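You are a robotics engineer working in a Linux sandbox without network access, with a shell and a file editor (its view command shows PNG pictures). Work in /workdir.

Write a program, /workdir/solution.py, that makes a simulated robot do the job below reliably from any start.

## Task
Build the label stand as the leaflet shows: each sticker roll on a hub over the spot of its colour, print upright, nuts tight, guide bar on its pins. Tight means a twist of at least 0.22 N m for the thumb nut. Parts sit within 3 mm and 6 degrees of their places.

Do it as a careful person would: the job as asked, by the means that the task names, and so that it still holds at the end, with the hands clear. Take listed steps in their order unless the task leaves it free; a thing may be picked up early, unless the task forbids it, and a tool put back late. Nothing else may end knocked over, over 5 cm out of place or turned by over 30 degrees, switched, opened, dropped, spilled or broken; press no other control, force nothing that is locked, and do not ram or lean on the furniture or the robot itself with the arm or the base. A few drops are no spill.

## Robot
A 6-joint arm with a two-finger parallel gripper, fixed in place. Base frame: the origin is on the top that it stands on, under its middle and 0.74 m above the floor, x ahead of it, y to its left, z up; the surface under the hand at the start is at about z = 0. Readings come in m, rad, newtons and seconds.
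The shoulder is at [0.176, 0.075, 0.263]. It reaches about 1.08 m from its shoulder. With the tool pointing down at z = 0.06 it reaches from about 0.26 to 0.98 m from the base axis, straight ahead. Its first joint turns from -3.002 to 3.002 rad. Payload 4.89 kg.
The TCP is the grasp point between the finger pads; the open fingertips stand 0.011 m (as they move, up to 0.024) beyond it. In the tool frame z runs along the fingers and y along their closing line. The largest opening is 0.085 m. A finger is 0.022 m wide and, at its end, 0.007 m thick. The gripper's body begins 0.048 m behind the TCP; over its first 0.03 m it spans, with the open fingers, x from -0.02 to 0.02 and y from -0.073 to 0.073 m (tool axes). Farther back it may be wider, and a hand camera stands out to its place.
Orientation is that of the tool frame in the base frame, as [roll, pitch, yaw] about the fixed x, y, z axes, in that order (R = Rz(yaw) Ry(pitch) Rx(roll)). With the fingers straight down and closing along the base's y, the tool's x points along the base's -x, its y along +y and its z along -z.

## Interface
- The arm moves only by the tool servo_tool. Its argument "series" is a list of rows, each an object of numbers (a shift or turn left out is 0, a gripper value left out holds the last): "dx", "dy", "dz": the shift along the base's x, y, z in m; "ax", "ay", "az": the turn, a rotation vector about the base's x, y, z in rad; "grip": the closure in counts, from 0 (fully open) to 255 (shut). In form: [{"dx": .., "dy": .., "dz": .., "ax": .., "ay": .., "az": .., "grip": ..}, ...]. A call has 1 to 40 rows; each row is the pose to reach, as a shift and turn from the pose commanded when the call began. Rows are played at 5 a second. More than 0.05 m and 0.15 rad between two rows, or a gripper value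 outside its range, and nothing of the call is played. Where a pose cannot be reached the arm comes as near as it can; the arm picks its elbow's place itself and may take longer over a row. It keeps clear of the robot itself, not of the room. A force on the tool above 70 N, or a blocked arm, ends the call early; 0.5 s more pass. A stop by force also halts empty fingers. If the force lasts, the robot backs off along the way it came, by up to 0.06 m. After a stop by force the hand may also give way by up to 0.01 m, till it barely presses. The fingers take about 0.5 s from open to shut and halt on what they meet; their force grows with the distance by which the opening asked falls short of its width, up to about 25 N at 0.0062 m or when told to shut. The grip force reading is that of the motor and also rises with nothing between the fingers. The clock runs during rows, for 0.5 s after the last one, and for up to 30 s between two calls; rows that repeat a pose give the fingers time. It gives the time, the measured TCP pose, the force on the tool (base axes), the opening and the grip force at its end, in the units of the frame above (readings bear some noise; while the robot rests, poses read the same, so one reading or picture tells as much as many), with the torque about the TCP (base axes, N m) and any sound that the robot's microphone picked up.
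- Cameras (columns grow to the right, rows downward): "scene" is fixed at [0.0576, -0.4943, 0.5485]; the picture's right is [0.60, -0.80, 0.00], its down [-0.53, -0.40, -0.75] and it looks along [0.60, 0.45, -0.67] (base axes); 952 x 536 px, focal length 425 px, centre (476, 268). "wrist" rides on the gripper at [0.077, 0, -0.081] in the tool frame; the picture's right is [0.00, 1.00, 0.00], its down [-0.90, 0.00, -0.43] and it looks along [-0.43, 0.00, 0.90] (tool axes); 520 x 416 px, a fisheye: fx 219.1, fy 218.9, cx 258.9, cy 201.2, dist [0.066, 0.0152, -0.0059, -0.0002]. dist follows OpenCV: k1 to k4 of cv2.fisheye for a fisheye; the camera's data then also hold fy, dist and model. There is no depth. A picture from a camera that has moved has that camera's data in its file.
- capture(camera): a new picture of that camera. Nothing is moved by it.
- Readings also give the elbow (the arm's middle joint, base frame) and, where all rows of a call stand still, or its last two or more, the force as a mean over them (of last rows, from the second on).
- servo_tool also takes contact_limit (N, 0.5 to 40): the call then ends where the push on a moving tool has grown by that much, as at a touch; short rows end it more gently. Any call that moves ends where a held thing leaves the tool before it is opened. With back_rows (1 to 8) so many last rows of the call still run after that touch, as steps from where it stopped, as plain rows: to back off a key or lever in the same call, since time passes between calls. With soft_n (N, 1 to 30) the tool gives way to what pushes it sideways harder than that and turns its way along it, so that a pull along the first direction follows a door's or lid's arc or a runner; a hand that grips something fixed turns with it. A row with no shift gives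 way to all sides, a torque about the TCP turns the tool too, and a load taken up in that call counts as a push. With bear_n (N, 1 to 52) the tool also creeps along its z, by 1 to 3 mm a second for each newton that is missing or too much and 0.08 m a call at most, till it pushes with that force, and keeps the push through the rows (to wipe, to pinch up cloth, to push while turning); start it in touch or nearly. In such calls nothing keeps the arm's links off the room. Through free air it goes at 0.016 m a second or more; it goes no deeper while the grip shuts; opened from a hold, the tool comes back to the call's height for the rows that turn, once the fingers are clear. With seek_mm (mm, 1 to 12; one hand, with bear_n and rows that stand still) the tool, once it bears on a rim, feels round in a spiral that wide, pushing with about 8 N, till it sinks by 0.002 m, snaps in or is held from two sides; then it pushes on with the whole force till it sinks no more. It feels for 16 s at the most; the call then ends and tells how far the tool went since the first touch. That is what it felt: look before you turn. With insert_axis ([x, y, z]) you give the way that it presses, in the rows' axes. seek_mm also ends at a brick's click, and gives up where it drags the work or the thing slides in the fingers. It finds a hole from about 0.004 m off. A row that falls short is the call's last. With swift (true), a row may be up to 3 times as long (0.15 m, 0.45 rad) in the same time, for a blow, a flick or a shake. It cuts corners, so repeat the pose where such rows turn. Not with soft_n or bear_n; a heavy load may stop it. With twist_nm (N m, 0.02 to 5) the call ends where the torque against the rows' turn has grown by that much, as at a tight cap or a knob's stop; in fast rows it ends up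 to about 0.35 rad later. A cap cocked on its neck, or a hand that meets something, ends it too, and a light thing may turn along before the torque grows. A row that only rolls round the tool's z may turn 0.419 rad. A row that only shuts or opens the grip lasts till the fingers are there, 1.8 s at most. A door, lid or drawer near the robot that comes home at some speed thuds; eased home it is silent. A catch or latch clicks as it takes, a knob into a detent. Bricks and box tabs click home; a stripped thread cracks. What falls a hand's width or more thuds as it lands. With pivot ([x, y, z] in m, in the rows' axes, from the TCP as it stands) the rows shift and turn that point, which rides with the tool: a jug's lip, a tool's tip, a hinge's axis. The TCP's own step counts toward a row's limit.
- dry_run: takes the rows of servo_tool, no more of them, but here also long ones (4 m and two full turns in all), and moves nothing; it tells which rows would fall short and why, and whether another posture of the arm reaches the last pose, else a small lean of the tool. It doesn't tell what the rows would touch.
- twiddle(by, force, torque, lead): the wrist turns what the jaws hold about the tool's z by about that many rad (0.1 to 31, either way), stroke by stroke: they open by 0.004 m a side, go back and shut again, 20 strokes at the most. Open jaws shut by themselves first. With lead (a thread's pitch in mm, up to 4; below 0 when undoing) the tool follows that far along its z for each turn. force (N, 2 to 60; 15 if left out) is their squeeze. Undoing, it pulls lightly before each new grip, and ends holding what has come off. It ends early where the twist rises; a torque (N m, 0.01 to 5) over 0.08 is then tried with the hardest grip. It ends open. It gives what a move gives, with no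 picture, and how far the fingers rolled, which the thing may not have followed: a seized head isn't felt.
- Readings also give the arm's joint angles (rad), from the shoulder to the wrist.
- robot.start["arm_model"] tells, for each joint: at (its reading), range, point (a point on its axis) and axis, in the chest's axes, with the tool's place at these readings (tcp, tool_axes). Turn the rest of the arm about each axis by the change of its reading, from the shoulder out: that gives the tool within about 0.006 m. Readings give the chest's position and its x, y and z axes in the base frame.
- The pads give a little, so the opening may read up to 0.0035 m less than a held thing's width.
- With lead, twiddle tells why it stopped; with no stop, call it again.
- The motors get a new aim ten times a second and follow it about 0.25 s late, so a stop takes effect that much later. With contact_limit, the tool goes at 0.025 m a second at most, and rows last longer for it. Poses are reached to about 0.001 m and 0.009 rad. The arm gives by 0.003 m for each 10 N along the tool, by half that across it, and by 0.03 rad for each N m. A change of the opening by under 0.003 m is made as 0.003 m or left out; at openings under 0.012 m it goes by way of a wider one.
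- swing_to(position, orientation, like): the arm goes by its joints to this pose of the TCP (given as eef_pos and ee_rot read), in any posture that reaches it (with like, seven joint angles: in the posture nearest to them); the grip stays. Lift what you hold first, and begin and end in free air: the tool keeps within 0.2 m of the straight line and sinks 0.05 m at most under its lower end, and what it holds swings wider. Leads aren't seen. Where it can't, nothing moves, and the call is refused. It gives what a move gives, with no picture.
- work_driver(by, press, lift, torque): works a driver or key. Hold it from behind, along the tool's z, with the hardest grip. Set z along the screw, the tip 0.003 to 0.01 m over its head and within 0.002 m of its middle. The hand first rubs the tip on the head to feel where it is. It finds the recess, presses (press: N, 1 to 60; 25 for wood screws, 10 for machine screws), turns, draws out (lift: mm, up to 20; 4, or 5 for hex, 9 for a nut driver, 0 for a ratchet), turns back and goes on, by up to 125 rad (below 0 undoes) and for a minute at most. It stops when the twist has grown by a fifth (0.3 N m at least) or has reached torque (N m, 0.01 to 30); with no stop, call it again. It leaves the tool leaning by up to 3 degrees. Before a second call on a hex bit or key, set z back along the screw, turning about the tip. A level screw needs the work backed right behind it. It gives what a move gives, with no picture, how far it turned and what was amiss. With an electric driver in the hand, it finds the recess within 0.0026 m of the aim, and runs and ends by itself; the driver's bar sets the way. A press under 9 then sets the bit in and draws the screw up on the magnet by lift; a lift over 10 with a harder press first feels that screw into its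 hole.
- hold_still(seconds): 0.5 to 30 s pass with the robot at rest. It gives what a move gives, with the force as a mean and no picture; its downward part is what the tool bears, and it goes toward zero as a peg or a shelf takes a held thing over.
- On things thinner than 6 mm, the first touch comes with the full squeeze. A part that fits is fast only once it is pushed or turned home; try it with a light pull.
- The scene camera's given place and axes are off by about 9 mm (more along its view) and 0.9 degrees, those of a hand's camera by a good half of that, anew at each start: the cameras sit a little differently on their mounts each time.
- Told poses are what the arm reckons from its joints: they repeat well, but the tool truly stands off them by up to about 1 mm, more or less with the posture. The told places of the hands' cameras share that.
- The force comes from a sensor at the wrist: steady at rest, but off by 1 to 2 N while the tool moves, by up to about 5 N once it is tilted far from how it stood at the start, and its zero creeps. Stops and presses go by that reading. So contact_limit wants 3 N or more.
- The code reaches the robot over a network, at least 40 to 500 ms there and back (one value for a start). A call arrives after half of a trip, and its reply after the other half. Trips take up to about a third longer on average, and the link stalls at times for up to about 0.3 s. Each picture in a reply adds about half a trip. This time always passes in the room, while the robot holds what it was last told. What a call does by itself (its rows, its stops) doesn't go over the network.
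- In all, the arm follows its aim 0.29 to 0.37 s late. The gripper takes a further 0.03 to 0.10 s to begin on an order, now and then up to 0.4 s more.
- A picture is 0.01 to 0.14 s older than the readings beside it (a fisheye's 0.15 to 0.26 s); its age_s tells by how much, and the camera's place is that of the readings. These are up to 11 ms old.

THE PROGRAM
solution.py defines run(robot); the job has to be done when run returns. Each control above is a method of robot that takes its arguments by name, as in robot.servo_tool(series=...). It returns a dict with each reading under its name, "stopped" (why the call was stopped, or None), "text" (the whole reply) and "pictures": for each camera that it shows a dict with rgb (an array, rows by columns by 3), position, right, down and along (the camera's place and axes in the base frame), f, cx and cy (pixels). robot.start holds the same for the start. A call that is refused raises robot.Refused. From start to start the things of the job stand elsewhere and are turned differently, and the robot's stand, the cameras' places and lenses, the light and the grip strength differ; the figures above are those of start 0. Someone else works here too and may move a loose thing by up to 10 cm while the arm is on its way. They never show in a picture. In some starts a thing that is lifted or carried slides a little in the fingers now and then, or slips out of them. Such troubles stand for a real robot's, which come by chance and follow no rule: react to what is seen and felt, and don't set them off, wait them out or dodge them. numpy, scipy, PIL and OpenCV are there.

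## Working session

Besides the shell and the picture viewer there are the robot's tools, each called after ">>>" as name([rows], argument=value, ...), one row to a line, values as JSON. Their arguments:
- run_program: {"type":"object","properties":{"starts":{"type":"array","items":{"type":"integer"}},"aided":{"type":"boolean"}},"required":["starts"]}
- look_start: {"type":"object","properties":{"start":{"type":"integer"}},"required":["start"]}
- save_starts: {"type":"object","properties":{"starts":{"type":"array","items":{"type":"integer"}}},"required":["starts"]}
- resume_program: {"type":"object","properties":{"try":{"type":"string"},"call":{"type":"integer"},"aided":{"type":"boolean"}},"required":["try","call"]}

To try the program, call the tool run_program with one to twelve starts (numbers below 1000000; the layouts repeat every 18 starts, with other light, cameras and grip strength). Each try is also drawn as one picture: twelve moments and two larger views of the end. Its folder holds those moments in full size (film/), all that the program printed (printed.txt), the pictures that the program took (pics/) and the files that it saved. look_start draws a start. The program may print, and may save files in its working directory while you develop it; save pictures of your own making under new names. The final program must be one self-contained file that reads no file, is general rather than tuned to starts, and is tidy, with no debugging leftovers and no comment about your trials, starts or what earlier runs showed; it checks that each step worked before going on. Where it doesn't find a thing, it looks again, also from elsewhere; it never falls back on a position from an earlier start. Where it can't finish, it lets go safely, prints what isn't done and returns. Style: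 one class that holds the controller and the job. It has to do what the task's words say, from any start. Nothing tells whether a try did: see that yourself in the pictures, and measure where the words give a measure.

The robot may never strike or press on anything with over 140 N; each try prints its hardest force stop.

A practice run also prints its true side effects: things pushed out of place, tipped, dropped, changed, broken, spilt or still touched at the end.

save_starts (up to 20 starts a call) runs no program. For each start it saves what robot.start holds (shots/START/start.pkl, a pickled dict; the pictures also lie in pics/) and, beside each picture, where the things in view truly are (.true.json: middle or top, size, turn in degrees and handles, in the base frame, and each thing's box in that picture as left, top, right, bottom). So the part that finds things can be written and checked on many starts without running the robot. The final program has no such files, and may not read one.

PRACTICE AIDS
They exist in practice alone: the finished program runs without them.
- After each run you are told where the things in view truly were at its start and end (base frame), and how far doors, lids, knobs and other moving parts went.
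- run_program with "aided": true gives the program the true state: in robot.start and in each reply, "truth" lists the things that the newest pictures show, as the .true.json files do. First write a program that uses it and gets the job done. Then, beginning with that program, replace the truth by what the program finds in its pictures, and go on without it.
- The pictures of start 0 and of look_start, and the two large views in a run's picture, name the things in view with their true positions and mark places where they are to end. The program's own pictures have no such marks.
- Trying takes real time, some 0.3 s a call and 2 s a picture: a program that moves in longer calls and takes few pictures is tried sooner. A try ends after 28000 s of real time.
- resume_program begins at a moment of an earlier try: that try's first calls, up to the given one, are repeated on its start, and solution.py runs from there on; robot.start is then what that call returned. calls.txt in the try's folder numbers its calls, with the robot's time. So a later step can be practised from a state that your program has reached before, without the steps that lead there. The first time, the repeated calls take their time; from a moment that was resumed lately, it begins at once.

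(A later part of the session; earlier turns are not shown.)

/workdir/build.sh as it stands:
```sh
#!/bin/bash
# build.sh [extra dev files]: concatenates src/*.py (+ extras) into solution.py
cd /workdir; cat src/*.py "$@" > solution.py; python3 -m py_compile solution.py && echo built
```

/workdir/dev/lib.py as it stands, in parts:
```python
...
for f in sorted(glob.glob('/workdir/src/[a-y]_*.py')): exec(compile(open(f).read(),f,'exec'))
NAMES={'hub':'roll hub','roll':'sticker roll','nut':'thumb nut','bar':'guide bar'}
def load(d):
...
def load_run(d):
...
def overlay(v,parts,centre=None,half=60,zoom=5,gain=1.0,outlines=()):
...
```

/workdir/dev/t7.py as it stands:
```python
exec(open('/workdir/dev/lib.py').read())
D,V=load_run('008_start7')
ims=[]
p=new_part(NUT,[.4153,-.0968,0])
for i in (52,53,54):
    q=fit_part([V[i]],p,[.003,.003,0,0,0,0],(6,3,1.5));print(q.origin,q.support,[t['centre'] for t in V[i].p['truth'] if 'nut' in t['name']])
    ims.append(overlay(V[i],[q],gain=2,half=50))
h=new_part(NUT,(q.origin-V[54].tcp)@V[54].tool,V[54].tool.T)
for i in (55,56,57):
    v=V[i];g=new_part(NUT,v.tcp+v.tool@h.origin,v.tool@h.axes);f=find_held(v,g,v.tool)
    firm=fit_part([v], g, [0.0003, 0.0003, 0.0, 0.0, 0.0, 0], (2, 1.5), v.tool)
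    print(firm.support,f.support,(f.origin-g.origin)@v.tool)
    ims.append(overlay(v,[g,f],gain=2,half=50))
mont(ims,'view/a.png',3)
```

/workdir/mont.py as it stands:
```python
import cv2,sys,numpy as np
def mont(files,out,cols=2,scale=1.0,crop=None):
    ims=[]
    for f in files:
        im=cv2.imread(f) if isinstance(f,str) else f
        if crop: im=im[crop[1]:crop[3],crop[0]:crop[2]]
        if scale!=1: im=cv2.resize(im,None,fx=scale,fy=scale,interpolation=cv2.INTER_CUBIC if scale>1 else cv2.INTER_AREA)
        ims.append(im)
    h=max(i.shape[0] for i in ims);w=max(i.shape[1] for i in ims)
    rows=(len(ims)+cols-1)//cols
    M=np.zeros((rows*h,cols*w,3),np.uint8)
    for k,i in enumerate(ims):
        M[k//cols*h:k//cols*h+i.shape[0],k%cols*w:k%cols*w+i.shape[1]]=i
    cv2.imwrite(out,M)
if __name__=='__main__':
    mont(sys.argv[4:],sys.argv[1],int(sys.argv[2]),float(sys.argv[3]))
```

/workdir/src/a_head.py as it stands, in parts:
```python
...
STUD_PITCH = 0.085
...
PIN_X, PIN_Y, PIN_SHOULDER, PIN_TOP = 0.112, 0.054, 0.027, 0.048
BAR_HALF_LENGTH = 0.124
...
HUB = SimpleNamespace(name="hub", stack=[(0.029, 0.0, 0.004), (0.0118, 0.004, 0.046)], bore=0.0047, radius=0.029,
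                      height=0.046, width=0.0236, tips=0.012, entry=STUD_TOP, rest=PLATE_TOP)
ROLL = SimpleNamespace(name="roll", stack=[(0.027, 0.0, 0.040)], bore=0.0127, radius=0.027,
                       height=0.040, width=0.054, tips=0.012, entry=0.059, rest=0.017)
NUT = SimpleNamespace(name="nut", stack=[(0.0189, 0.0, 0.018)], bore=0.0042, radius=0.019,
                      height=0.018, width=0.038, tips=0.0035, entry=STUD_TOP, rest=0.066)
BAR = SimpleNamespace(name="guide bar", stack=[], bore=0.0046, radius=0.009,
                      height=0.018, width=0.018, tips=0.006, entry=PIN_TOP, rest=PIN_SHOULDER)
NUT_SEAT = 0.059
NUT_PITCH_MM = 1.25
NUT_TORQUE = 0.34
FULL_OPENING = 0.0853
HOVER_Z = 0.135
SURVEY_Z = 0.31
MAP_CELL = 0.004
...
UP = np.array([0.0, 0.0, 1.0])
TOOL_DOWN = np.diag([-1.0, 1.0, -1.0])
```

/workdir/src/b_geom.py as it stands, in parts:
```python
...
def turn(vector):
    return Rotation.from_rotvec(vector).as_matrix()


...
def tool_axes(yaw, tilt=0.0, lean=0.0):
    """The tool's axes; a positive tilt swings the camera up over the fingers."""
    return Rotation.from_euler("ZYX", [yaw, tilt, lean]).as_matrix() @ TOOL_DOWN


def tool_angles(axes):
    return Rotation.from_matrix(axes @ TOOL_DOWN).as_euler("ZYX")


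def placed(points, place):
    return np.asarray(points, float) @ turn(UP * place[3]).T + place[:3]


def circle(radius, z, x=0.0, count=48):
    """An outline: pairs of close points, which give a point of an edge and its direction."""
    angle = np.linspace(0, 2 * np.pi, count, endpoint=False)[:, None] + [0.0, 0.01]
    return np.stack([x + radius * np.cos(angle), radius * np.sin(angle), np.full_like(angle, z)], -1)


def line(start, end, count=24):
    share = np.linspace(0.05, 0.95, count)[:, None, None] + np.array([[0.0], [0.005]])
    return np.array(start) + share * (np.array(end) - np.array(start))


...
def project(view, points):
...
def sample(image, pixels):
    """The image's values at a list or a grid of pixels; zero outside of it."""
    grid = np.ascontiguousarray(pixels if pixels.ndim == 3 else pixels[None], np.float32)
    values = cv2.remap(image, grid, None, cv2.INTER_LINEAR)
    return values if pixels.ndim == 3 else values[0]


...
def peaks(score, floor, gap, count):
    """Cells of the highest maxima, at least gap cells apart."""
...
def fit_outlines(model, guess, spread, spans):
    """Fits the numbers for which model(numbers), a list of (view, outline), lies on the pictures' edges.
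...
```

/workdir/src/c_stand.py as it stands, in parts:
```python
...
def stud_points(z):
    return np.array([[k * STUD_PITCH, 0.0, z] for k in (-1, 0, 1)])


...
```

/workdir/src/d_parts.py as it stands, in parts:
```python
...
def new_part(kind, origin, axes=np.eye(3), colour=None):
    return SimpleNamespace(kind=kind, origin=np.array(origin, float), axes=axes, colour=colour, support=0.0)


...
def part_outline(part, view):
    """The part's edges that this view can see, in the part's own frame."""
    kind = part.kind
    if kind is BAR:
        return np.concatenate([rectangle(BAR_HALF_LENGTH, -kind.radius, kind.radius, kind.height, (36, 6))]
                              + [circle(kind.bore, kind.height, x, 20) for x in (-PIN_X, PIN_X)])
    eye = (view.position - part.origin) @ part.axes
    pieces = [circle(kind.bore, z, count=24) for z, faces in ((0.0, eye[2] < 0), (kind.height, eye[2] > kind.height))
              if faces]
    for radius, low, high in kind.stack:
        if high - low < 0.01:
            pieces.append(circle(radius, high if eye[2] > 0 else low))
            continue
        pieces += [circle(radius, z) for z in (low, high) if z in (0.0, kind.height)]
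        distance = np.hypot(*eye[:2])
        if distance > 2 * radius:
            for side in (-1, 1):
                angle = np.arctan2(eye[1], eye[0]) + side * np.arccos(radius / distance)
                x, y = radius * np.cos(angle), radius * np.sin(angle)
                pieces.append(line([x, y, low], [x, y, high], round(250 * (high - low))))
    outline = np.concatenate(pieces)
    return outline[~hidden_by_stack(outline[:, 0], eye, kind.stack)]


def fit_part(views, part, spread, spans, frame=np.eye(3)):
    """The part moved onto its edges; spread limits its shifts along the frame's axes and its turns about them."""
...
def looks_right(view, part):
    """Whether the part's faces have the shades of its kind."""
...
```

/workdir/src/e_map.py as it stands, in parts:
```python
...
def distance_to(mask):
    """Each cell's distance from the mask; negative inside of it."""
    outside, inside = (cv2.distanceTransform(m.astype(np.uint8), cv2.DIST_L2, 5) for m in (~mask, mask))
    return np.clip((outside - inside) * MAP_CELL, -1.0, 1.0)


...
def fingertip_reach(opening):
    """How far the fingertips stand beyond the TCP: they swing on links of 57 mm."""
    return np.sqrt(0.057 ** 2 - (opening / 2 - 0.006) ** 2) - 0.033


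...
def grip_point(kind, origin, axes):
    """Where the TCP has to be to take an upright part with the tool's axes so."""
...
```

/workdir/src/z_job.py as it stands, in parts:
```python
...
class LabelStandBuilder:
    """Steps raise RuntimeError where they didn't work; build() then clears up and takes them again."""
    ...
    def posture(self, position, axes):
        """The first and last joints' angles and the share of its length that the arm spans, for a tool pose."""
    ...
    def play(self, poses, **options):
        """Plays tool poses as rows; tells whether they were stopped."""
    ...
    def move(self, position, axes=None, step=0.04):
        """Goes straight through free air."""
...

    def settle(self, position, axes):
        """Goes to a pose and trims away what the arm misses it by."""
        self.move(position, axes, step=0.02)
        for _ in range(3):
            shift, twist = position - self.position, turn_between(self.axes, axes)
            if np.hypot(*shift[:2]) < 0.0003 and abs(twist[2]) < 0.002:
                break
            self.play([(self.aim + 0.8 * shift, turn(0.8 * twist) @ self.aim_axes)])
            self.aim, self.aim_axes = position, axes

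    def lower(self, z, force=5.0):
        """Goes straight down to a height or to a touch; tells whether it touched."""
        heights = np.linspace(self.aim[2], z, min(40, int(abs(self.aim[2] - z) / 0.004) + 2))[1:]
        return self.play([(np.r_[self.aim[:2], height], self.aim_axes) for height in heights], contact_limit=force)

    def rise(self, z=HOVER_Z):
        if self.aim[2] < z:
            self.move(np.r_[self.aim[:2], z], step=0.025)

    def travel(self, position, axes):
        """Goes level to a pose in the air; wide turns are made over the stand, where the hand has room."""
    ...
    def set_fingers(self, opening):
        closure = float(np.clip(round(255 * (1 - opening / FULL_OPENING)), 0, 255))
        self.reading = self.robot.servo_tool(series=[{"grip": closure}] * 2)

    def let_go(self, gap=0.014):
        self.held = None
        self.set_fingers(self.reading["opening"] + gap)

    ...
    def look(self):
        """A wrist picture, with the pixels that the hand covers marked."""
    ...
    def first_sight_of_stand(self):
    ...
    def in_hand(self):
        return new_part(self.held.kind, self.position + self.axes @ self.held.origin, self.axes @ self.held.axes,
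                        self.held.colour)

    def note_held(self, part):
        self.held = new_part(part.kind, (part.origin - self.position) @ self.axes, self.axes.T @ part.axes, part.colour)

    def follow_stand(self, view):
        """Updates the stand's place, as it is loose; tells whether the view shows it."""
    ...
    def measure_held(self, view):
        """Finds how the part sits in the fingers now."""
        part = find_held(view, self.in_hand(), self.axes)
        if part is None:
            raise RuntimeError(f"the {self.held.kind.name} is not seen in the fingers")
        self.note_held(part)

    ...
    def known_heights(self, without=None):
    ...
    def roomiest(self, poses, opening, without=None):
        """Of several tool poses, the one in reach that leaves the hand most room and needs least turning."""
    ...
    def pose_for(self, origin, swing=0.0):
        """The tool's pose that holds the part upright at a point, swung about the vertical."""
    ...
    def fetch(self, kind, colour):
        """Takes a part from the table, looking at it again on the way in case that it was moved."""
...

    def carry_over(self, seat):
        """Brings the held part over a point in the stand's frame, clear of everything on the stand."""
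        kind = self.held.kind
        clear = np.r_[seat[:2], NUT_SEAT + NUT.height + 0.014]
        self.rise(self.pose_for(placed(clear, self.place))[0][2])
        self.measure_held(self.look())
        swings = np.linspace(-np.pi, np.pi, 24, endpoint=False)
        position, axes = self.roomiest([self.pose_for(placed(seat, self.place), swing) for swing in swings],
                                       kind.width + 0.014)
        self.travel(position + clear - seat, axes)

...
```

View /workdir/view/a.png

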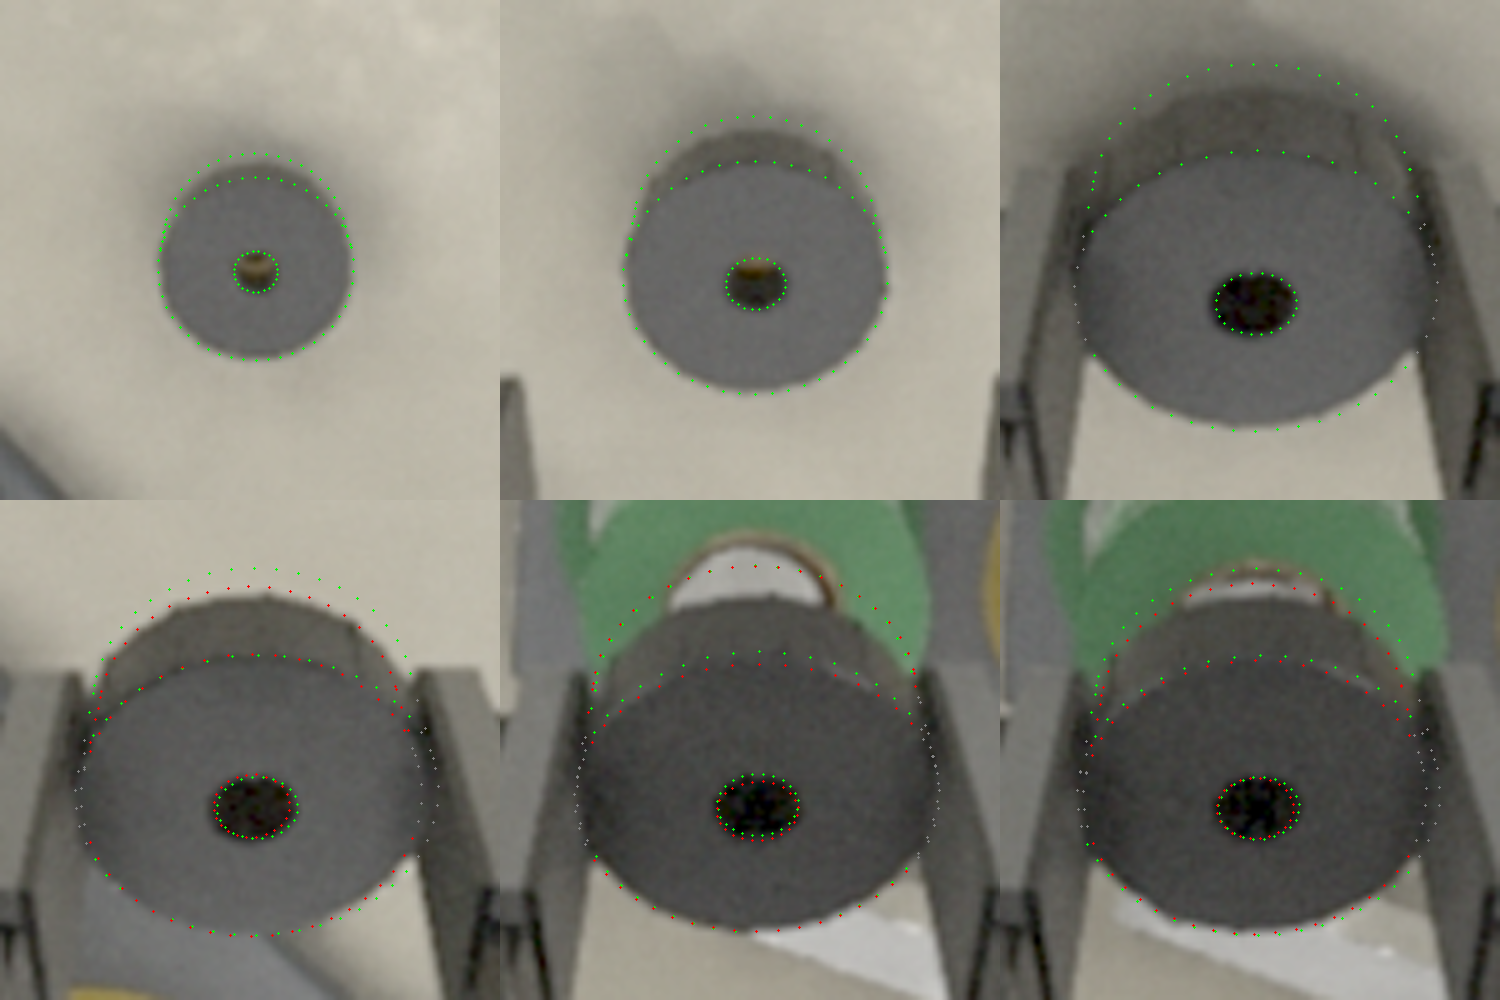

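```bash
cd /workdir && cat > dev/t8.py <<'EOF'
exec(open('/workdir/dev/lib.py').read())
D,V=load_run('008_start7')
# nut dimensions from the three table views + held view
def arc(r,z,a0,a1,n=20):
    a=np.linspace(a0,a1,n)[:,None]+[0,0.01];return np.stack([r*np.cos(a),r*np.sin(a),np.full_like(a,z)],-1)
y=np.radians(-37.5)+np.pi
def model(n):
    o=np.array([n[0],n[1],0]);out=np.concatenate([circle(n[2],n[5]),circle(n[3],n[5],count=24),arc(n[2],n[4],y-.9,y+.9)])
    return [(V[i],out+o) for i in (52,53,54)]+[(V[55],out+o+V[55].tcp-V[54].tcp+[0,0,n[6]])]
print(fit_outlines(model,[.4153,-.0965,.0189,.0042,.006,.018,0],[.002,.002,.002,.002,.003,.001,.001],(4,2,1.5))*1000)
print(V[58].p['truth'])
EOF
python3 dev/t8.py | cut -c1-1500; ls runs/008_start7/film; python3 - <<'EOF'
import cv2,sys
sys.path.insert(0,'/workdir')
from mont import mont
import glob
im=cv2.imread('/workdir/runs/008_start7/film.png');print(im.shape)
EOF
```

```text
[415.3875 -96.8392  18.5689   4.4959   4.4135  17.7817   0.188 ]
[{'name': 'roll hub', 'centre': [0.53, -0.235, 0.036], 'size': [0.058, 0.058, 0.046], 'yaw': 39.0, 'tilt': 0, 'foot_top_z': [0.013, 0.059]}, {'name': 'sticker roll', 'centre': [0.614, -0.235, 0.037], 'size': [0.054, 0.054, 0.04], 'yaw': -113.0, 'tilt': 0, 'foot_top_z': [0.017, 0.057]}, {'name': 'roll hub', 'centre': [0.615, -0.234, 0.036], 'size': [0.058, 0.058, 0.046], 'yaw': 28.0, 'tilt': 0, 'foot_top_z': [0.013, 0.059]}, {'name': 'sticker roll', 'centre': [0.529, -0.235, 0.037], 'size': [0.054, 0.054, 0.04], 'yaw': -172.0, 'tilt': 0, 'foot_top_z': [0.017, 0.057]}, {'name': 'roll hub', 'centre': [0.446, -0.234, 0.036], 'size': [0.058, 0.058, 0.046], 'yaw': 105.0, 'tilt': 0, 'foot_top_z': [0.013, 0.059]}, {'name': 'sticker roll', 'centre': [0.447, -0.234, 0.037], 'size': [0.054,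 0.054, 0.04], 'yaw': -10.0, 'tilt': 0, 'foot_top_z': [0.017, 0.057]}, {'name': 'guide bar', 'centre': [0.548, -0.351, 0.009], 'size': [0.248, 0.018, 0.018], 'yaw': 161.0, 'tilt': 0, 'foot_top_z': [0.0, 0.018]}, {'name': 'thumb nut', 'centre': [0.792, -0.258, 0.009], 'size': [0.038, 0.038, 0.018], 'yaw': 8.0, 'tilt': 0, 'foot_top_z': [0.0, 0.018]}, {'name': 'thumb nut', 'centre': [0.559, -0.039, 0.009], 'size': [0.038, 0.038, 0.018], 'yaw': -76.0, 'tilt': 0, 'foot_top_z': [0.0, 0.018]}, {'name': 'thumb nut', 'centre': [0.444, -0.222, 0.075], 'size': [0.038, 0.038, 0.018], 'yaw': -158.0, 'tilt': 54, 'foot_top_z': [0.048, 0.101]}, {'name': 'label stand base', 'centre': [0.53, -0.22, 0.037], 'size': [0.2
00_0s.png
01_20s.png
02_53s.png
03_83s.png
04_100s.png
05_118s.png
06_148s.png
07_180s.png
08_215s.png
09_254s.png
10_315s.png
11_370s.png
(1000, 1280, 3)
```

View /workdir/runs/008_start7/film.png

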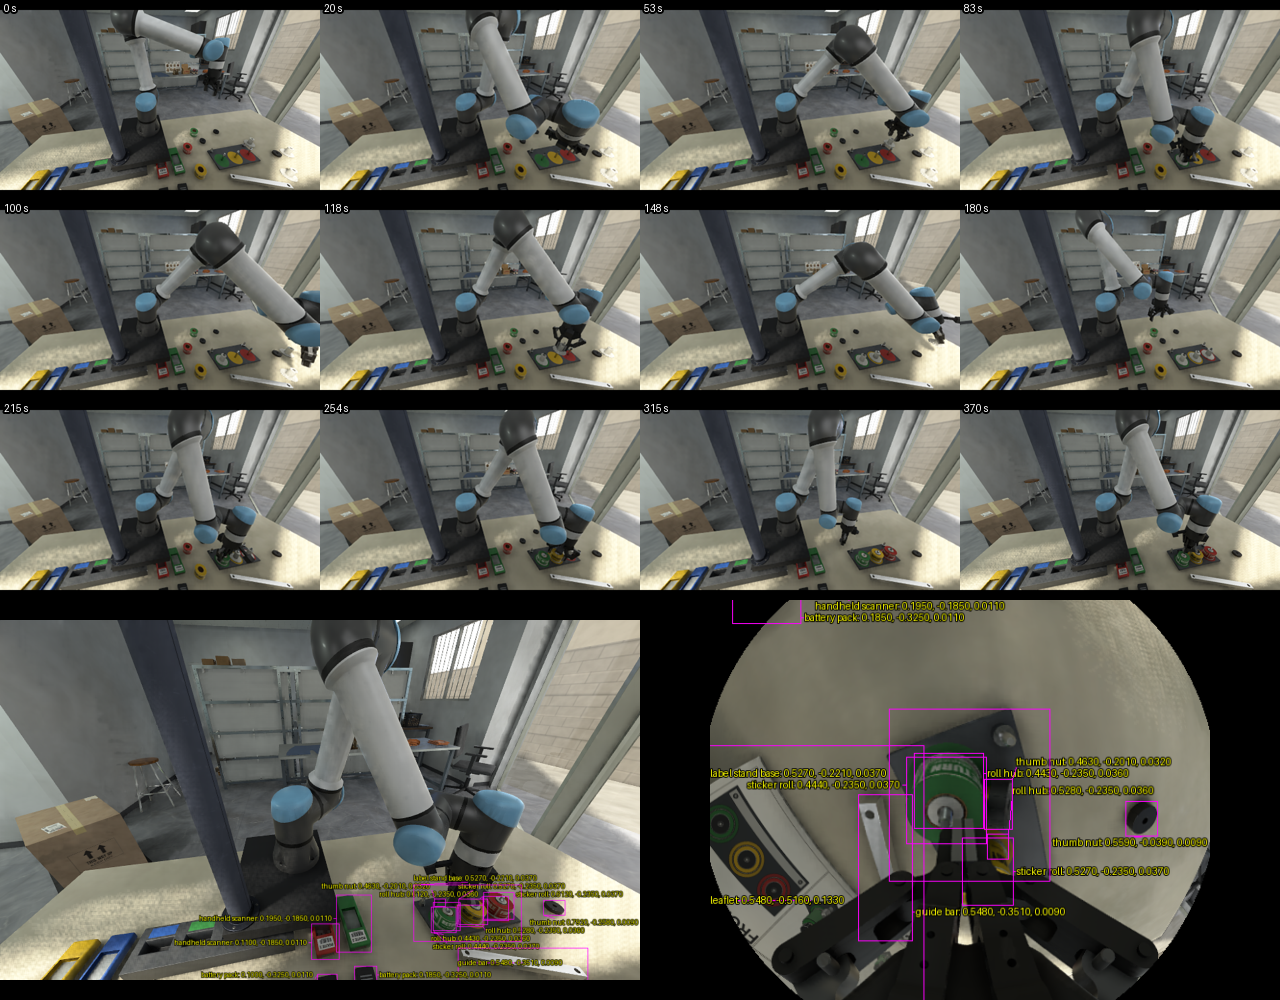

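```bash
cd /workdir && ls runs/008_start7/pics | tail -4; cat > dev/t9.py <<'EOF'
exec(open('/workdir/dev/lib.py').read())
D,V=load_run('008_start7')
ims=[overlay(V[58],[],centre=project(V[58],np.array([.444,-.222,.075])),gain=2,half=50)]
# low-angle views of the other nuts
L=[]
for i,v in enumerate(V):
    for c in ([0.792, -0.258, 0.009], [0.559, -0.039, 0.009], [0.414, -0.096, 0.009]):
        if i>50 and c[0]<.5: continue
        d=v.position-c;px=project(v,np.array(c))
        if sample(v.clear,px[None])[0]>.99: L.append((np.linalg.norm(d)*(0.2+d[2]/np.linalg.norm(d)),i,px,np.degrees(np.arcsin(d[2]/np.linalg.norm(d)))))
L.sort(key=lambda a:a[0])
for s,i,px,e in L[:4]: print(i,e);ims.append(overlay(V[i],[],centre=px,gain=2,half=25,zoom=10))
f=cv2.imread('runs/008_start7/film.png')[750:850,950:1050];ims.append(cv2.resize((255*(f/255)**.5).astype(np.uint8),None,fx=5,fy=5))
mont(ims,'view/a.png',3)
EOF
python3 dev/t9.py
```

```text
244_wrist.json
244_wrist.png
251_wrist.json
251_wrist.png
33 86.85198659766665
33 32.5166819261021
32 87.47528657076595
32 41.41242528142072
```

View /workdir/view/a.png

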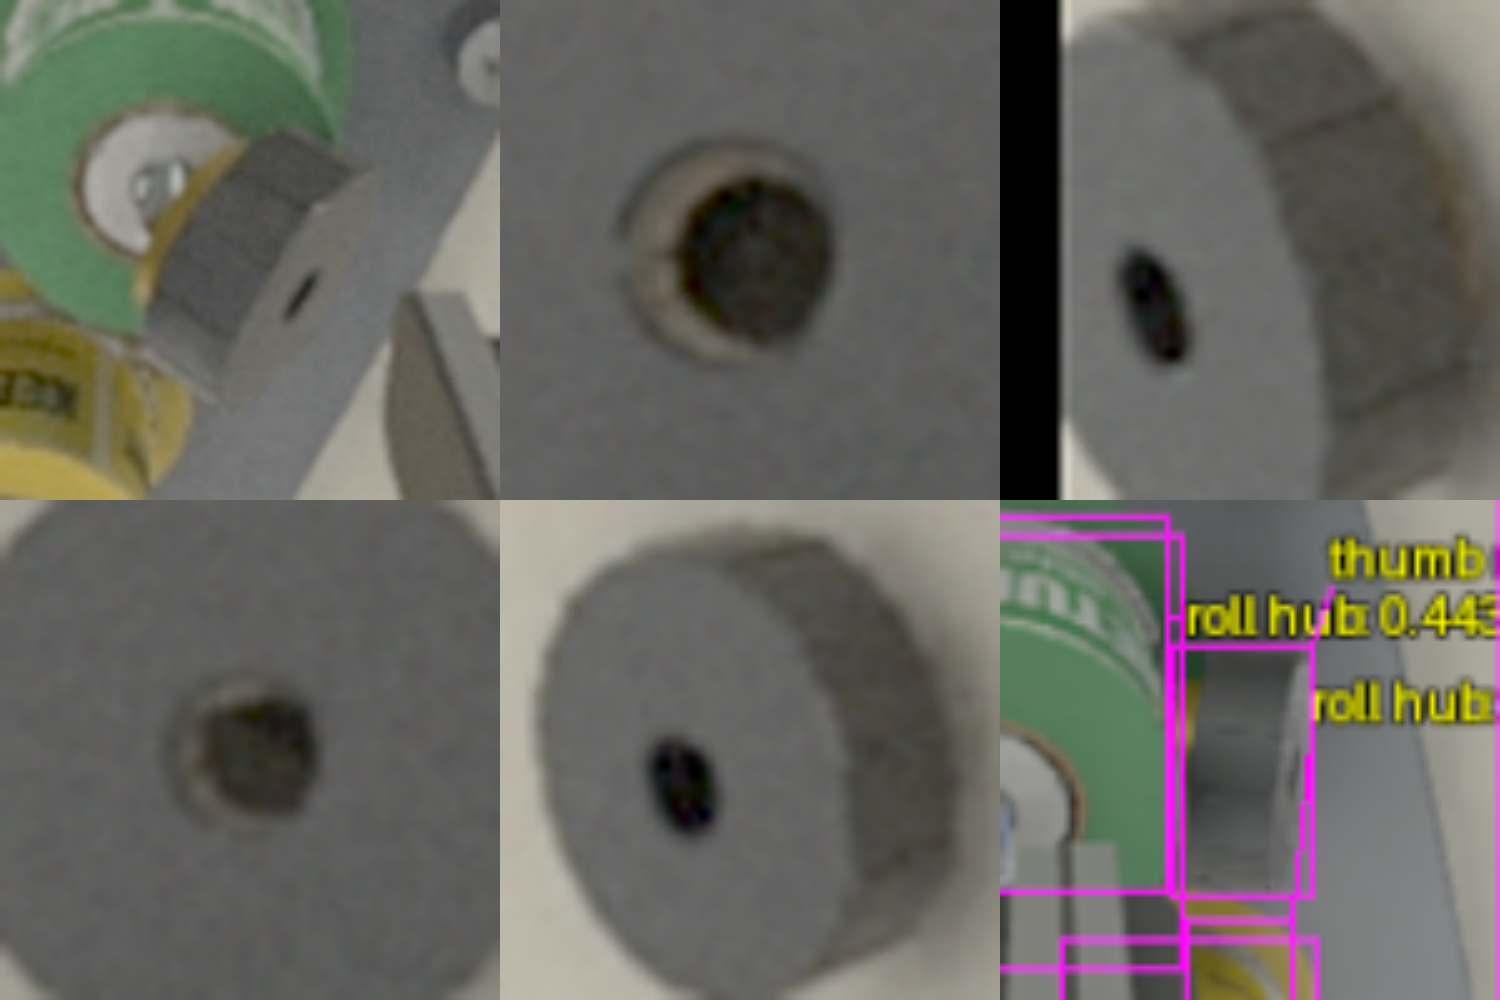

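```bash
cd /workdir && python3 - <<'EOF'
import re
def sub(f,a,b,n=1):
    s=open(f).read(); assert s.count(a)>=1,(f,a); open(f,'w').write(s.replace(a,b) if n==0 else s.replace(a,b,n))
sub('src/a_head.py','stack=[(0.0189, 0.0, 0.018)], bore=0.0042, radius=0.019,','stack=[(0.014, 0.0, 0.004), (0.0186, 0.004, 0.018)], bore=0.0045, radius=0.019,')
sub('src/d_parts.py','''            pieces.append(circle(radius, high if eye[2] > 0 else low))
            continue
        pieces += [circle(radius, z) for z in (low, high) if z in (0.0, kind.height)]''','''            pieces.append(circle(radius, high if eye[2] > 0 and kind is HUB else low))
            continue
        pieces += [circle(radius, z) for z in (low, high) if z == high or kind is not HUB]''')
s=open('src/z_job.py').read()
a=s.index('    def settle(');b=s.index('    def lower(')
s=s[:a]+s[b:]
a=s.index('    def carry_over(')
s=s[:a]+'''    def lift(self):
        """Raises the held part clear of everything on the stand."""
        self.rise(self.aim[2] + self.place[2] + CARRY_Z - self.in_hand().origin[2])

    def carry_over(self, seat):
        """Brings the held part over a point in the stand's frame."""
        swings = np.linspace(-np.pi, np.pi, 24, endpoint=False)
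        position, axes = self.roomiest([self.pose_for(placed(seat, self.place), swing) for swing in swings],
                                       self.held.kind.width + 0.014)
        self.travel(position + UP * (CARRY_Z - seat[2]), axes)

    def line_up(self, seat):
        """Holds the part just over its peg, by what the camera shows of both."""
        above = np.r_[seat[:2], self.held.kind.entry + 0.006]
        for _ in range(5):
            view = self.look()
            self.measure_held(view)
            if not self.follow_stand(view):
                raise RuntimeError("the stand is not where it was")
            position, axes = self.pose_for(placed(above, self.place))
            near = np.linalg.norm(position - self.position) < 0.002
            self.move(np.r_[position[:2], max(position[2], self.aim[2])], axes, step=0.02)
            if near:
                return
            self.lower(position[2])
        raise RuntimeError(f"the {self.held.kind.name} could not be lined up")

    def slide_on(self, seat):
        """Lowers the held part over its peg, feeling for the bore if need be, and lets it go."""
        kind = self.held.kind
        # The linkage would meet the middle nut, so the bar slides the last of its way by itself.
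        aim = self.place[2] + seat[2] + (0.005 if kind is BAR else -0.003)

        def entered():
            self.lower(self.aim[2] + aim - self.in_hand().origin[2])
            return self.place[2] + kind.entry - self.in_hand().origin[2] > min(0.012, 0.7 * (kind.entry - kind.rest))

        if not entered():
            self.play([(self.aim, self.aim_axes)] * 3, bear_n=8, seek_mm=3)
            self.aim, self.aim_axes = self.position, self.axes
            if not entered():
                raise RuntimeError(f"the {kind.name} didn't go over its peg")
        self.let_go(0.007 if kind is BAR else 0.014)

    def set_down(self):
        """Puts the held part on a free spot of the table."""
        room = distance_to(np.maximum(self.known_heights(), self.clutter) > 0)
        if self.held.kind is BAR:
            ends = placed([[-BAR_HALF_LENGTH, 0, 0], [BAR_HALF_LENGTH, 0, 0]], self.place * [0, 0, 0, 1])[:, :2]
            stroke = cv2.line(np.zeros((65, 65), np.uint8), *np.round(ends / MAP_CELL + 32).astype(int).tolist(), 1)
            room = cv2.erode(room, stroke)
        reach = np.linalg.norm((self.grid - self.arm.root)[..., :2], axis=-1)
        score = np.minimum(room, 0.08) - 0.1 * np.linalg.norm(self.grid - self.place[:3], axis=-1)
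        spot = self.grid[peaks(score - (np.abs(reach - 0.6) > 0.25), -9.0, 1, 1)[0]]
        self.lift()
        self.carry_over((spot - self.place[:3]) @ turn(UP * self.place[3]))
        self.lower(self.aim[2] + spot[2] - 0.01 - self.in_hand().origin[2])
        self.let_go()

    def height_on_stand(self, kind, colour, seat):
        """Looks how high a part sits over its seat; None where it isn't seen there."""
        self.rise(HOVER_Z)
        home = placed(seat, self.place)
        axes = tool_axes(self.posture(home, TOOL_DOWN).heading + 1.2 if kind is NUT else tool_angles(self.aim_axes)[0])
        self.travel(np.r_[home[:2], HOVER_Z], axes)
        self.set_fingers(FULL_OPENING)
        view = self.look()
        if not self.follow_stand(view):
            raise RuntimeError("the stand is not where it was")
        home = placed(seat, self.place)
        fits = [fit_part([view], new_part(kind, home + UP * rise, turn(UP * self.place[3]), colour),
                         [0.0003, 0.0003, 0.004, 0.0, 0.0, 0.0], (4, 2, 1.5)) for rise in (0.0, 0.006)]
        best = max(fits, key=lambda part: part.support)
        if best.support < 0.5 or np.linalg.norm((best.origin - home)[:2]) > 0.003 or not looks_right(view, best):
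            return None
        return best.origin[2] - home[2]

    def tighten(self, seat, height):
        """Runs the nut down its thread, from an upright tool on the stud's axis, till it is tight."""
        target = grip_point(NUT, placed(seat + UP * height, self.place), self.aim_axes)
        self.set_fingers(NUT.width + 0.014)
        self.move(target + UP * 0.025, step=0.02)
        if self.lower(target[2]):
            raise RuntimeError("the fingers didn't get round the nut")
        for _ in range(3):
            self.reading = self.robot.twiddle(by=6 * np.pi, force=15, torque=NUT_TORQUE, lead=NUT_PITCH_MM)
            self.aim, self.aim_axes = self.position, self.axes
            if self.reading["stopped"]:
                break
        if "torque asked" not in (self.reading["stopped"] or ""):
            raise RuntimeError("the nut didn't come tight")

    def press_bar_home(self):
        """Feels with the fingertips, between the rolls, that the bar lies on both shoulders."""
        self.rise(0.11)
        self.set_fingers(0.0)
        for x in (-0.5 * STUD_PITCH, 0.5 * STUD_PITCH):
            top = placed([x, PIN_Y, BAR.rest + BAR.height + fingertip_reach(0.0)], self.place)
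            self.move(top + UP * 0.025)
            if not self.lower(top[2] - 0.004) or abs(self.position[2] - top[2]) > 0.002:
                raise RuntimeError("the guide bar doesn't lie on its pins' shoulders")
            self.rise(top[2] + 0.025)

    def fit(self, kind, index, again):
        """Puts one part in its place and checks it there; a repeated step first looks how far it had come."""
        colour = self.colours[index] if kind is ROLL else None
        seat = np.array([0.0, PIN_Y, kind.rest]) if kind is BAR else stud_points(kind.rest)[index]
        home = np.r_[seat[:2], NUT_SEAT] if kind is NUT else seat
        if not again or self.height_on_stand(kind, colour, home) is None:
            self.fitted.pop((kind.name, index), None)
            self.fetch(kind, colour)
            self.lift()
            self.measure_held(self.look())
            self.carry_over(seat)
            self.line_up(seat)
            self.slide_on(seat)
        self.fitted[kind.name, index] = new_part(kind, home, colour=colour)
        height = self.height_on_stand(kind, colour, home)
        if height is not None and kind is NUT:
            self.tighten(home, height)
            height = self.height_on_stand(kind, colour, home)
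        if height is not None and kind is BAR:
            self.press_bar_home()
        elif height is None or height > 0.003:
            raise RuntimeError(f"the {kind.name} doesn't sit in its place")

    def clear_up(self):
        """Frees the hand after a step that didn't work."""
        try:
            if self.held:
                self.set_down()
        except RuntimeError as trouble:
            print(f"While setting a part down, {trouble}.")
            if self.held:
                self.lower(fingertip_reach(0.0))
                self.let_go()
        self.rise()
        self.set_fingers(FULL_OPENING)

    def build(self):
        steps = [*product((HUB, ROLL, NUT), range(3)), (BAR, 1)]
        failures = 0
        while steps and failures < 5:
            try:
                if failures:
                    self.clear_up()
                if self.clutter is None and not any(map(self.study_stand, self.first_sight_of_stand())):
                    raise RuntimeError("the stand was not found")
                self.fit(*steps[0], again=failures > 0)
                steps, failures = steps[1:], 0
            except (RuntimeError, self.robot.Refused) as trouble:
                print(f"Step for the {steps[0][0].name}: {trouble}.")
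                failures += 1
        try:
            self.clear_up()
            self.rise(0.25)
        except (RuntimeError, self.robot.Refused) as trouble:
            print(f"While drawing the hand back, {trouble}.")
        print("Not done: " + ", ".join(kind.name for kind, _ in steps) if steps else "The label stand is built.")


def run(robot):
    LabelStandBuilder(robot).build()
'''
open('src/z_job.py','w').write(s)
sub('src/a_head.py','HOVER_Z = 0.135\n','CARRY_Z = 0.091\nHOVER_Z = 0.135\n')
sub('src/z_job.py','''        self.held = new_part(part.kind, (part.origin - self.position) @ self.axes, self.axes.T @ part.axes, part.colour)
''','''        self.held = new_part(part.kind, (part.origin - self.position) @ self.axes, self.axes.T @ part.axes, part.colour)
        self.held.support = part.support
''')
EOF
cat > dev/edit.py <<'EOF'
def sub(f,a,b):
    s=open('/workdir/'+f).read(); assert s.count(a)==1,(f,s.count(a),a); open('/workdir/'+f,'w').write(s.replace(a,b))
def between(f,a,b,new):
    s=open('/workdir/'+f).read(); i=s.index(a); j=s.index(b,i+1) if b else len(s); open('/workdir/'+f,'w').write(s[:i]+new+s[j:])
EOF
python3 dev/t7.py; python3 dev/t4.py 2>&1 | tail -20; ./build.sh dev/trace.py
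```

```text
[ 0.4154 -0.0965  0.    ] 0.8811881188118812 [[0.792, -0.258, 0.009], [0.559, -0.039, 0.009], [0.414, -0.096, 0.009]]
[ 0.4154 -0.0967  0.    ] 0.8613861386138614 [[0.792, -0.258, 0.009], [0.559, -0.039, 0.009], [0.414, -0.096, 0.009]]
[ 0.4153 -0.0968  0.    ] 0.972972972972973 [[0.792, -0.258, 0.009], [0.559, -0.039, 0.009], [0.414, -0.096, 0.009]]
0.9324324324324325 0.9324324324324325 [-0.0002 -0.0001  0.    ]
0.863013698630137 0.863013698630137 [-0.0004  0.0003 -0.    ]
0.8356164383561644 0.8356164383561644 [-0.0001  0.0001  0.    ]
Traceback (most recent call last):
  File "/workdir/dev/t4.py", line 9, in <module>
    if v.tag not in('survey',NAMES[kind.name]): continue
                             ~~~~~^^^^^^^^^^^
KeyError: 'guide bar'
built
```

```bash
cd /workdir && sed -i "s/'bar':'guide bar'}/'bar':'guide bar','guide bar':'guide bar'}/" dev/lib.py && python3 dev/t4.py 2>&1 | tail -20 | cut -c1-200
```

```text
('guide bar', 'hover', 'err') 14 [0.07 0.13 0.77 1.39 1.67]
('guide bar', 'hover', 'ok') 14 [0.95 0.96 0.97 0.98 0.98]
('guide bar', 'survey', 'err') 52 [0.1  0.19 0.97 2.14 3.83]
('guide bar', 'survey', 'ok') 52 [0.8  0.85 0.93 0.97 0.98]
('hub', 'hover', 'err') 72 [0.03 0.16 0.8  1.92 2.99]
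('hub', 'hover', 'ok') 72 [0.62 0.76 0.86 0.94 0.96]
('hub', 'survey', 'err') 70 [0.13 0.2  0.84 2.01 3.22]
('hub', 'survey', 'ok') 70 [0.56 0.63 0.79 0.89 0.92]
('nut', 'hover', 'err') 38 [0.11 0.3  0.73 1.66 1.91]
('nut', 'hover', 'ok') 38 [0.78 0.83 0.88 0.94 0.94]
('nut', 'survey', 'err') 123 [0.08 0.26 0.85 1.95 4.96]
('nut', 'survey', 'miss') 1 [1. 1. 1. 1. 1.]
('nut', 'survey', 'ok') 123 [0.74 0.81 0.89 1.   1.  ]
('roll', 'hover', 'err') 54 [0.06 0.24 0.87 1.74 2.37]
('roll', 'hover', 'ok') 54 [0.71 0.81 0.87 0.93 0.98]
('roll', 'survey', 'err') 142 [0.04 0.2  0.94 2.14 3.1 ]
('roll', 'survey', 'ok') 142 [0.69 0.74 0.83 0.96 1.  ]
{('hub', 'survey'): np.float64(0.29), ('roll', 'survey'): np.float64(0.16), ('nut', 'survey'): np.float64(0.08), ('guide bar', 'survey'): np.float64(0.44), ('hub', 'hover'): np.float64(0.15), ('nut', 
```

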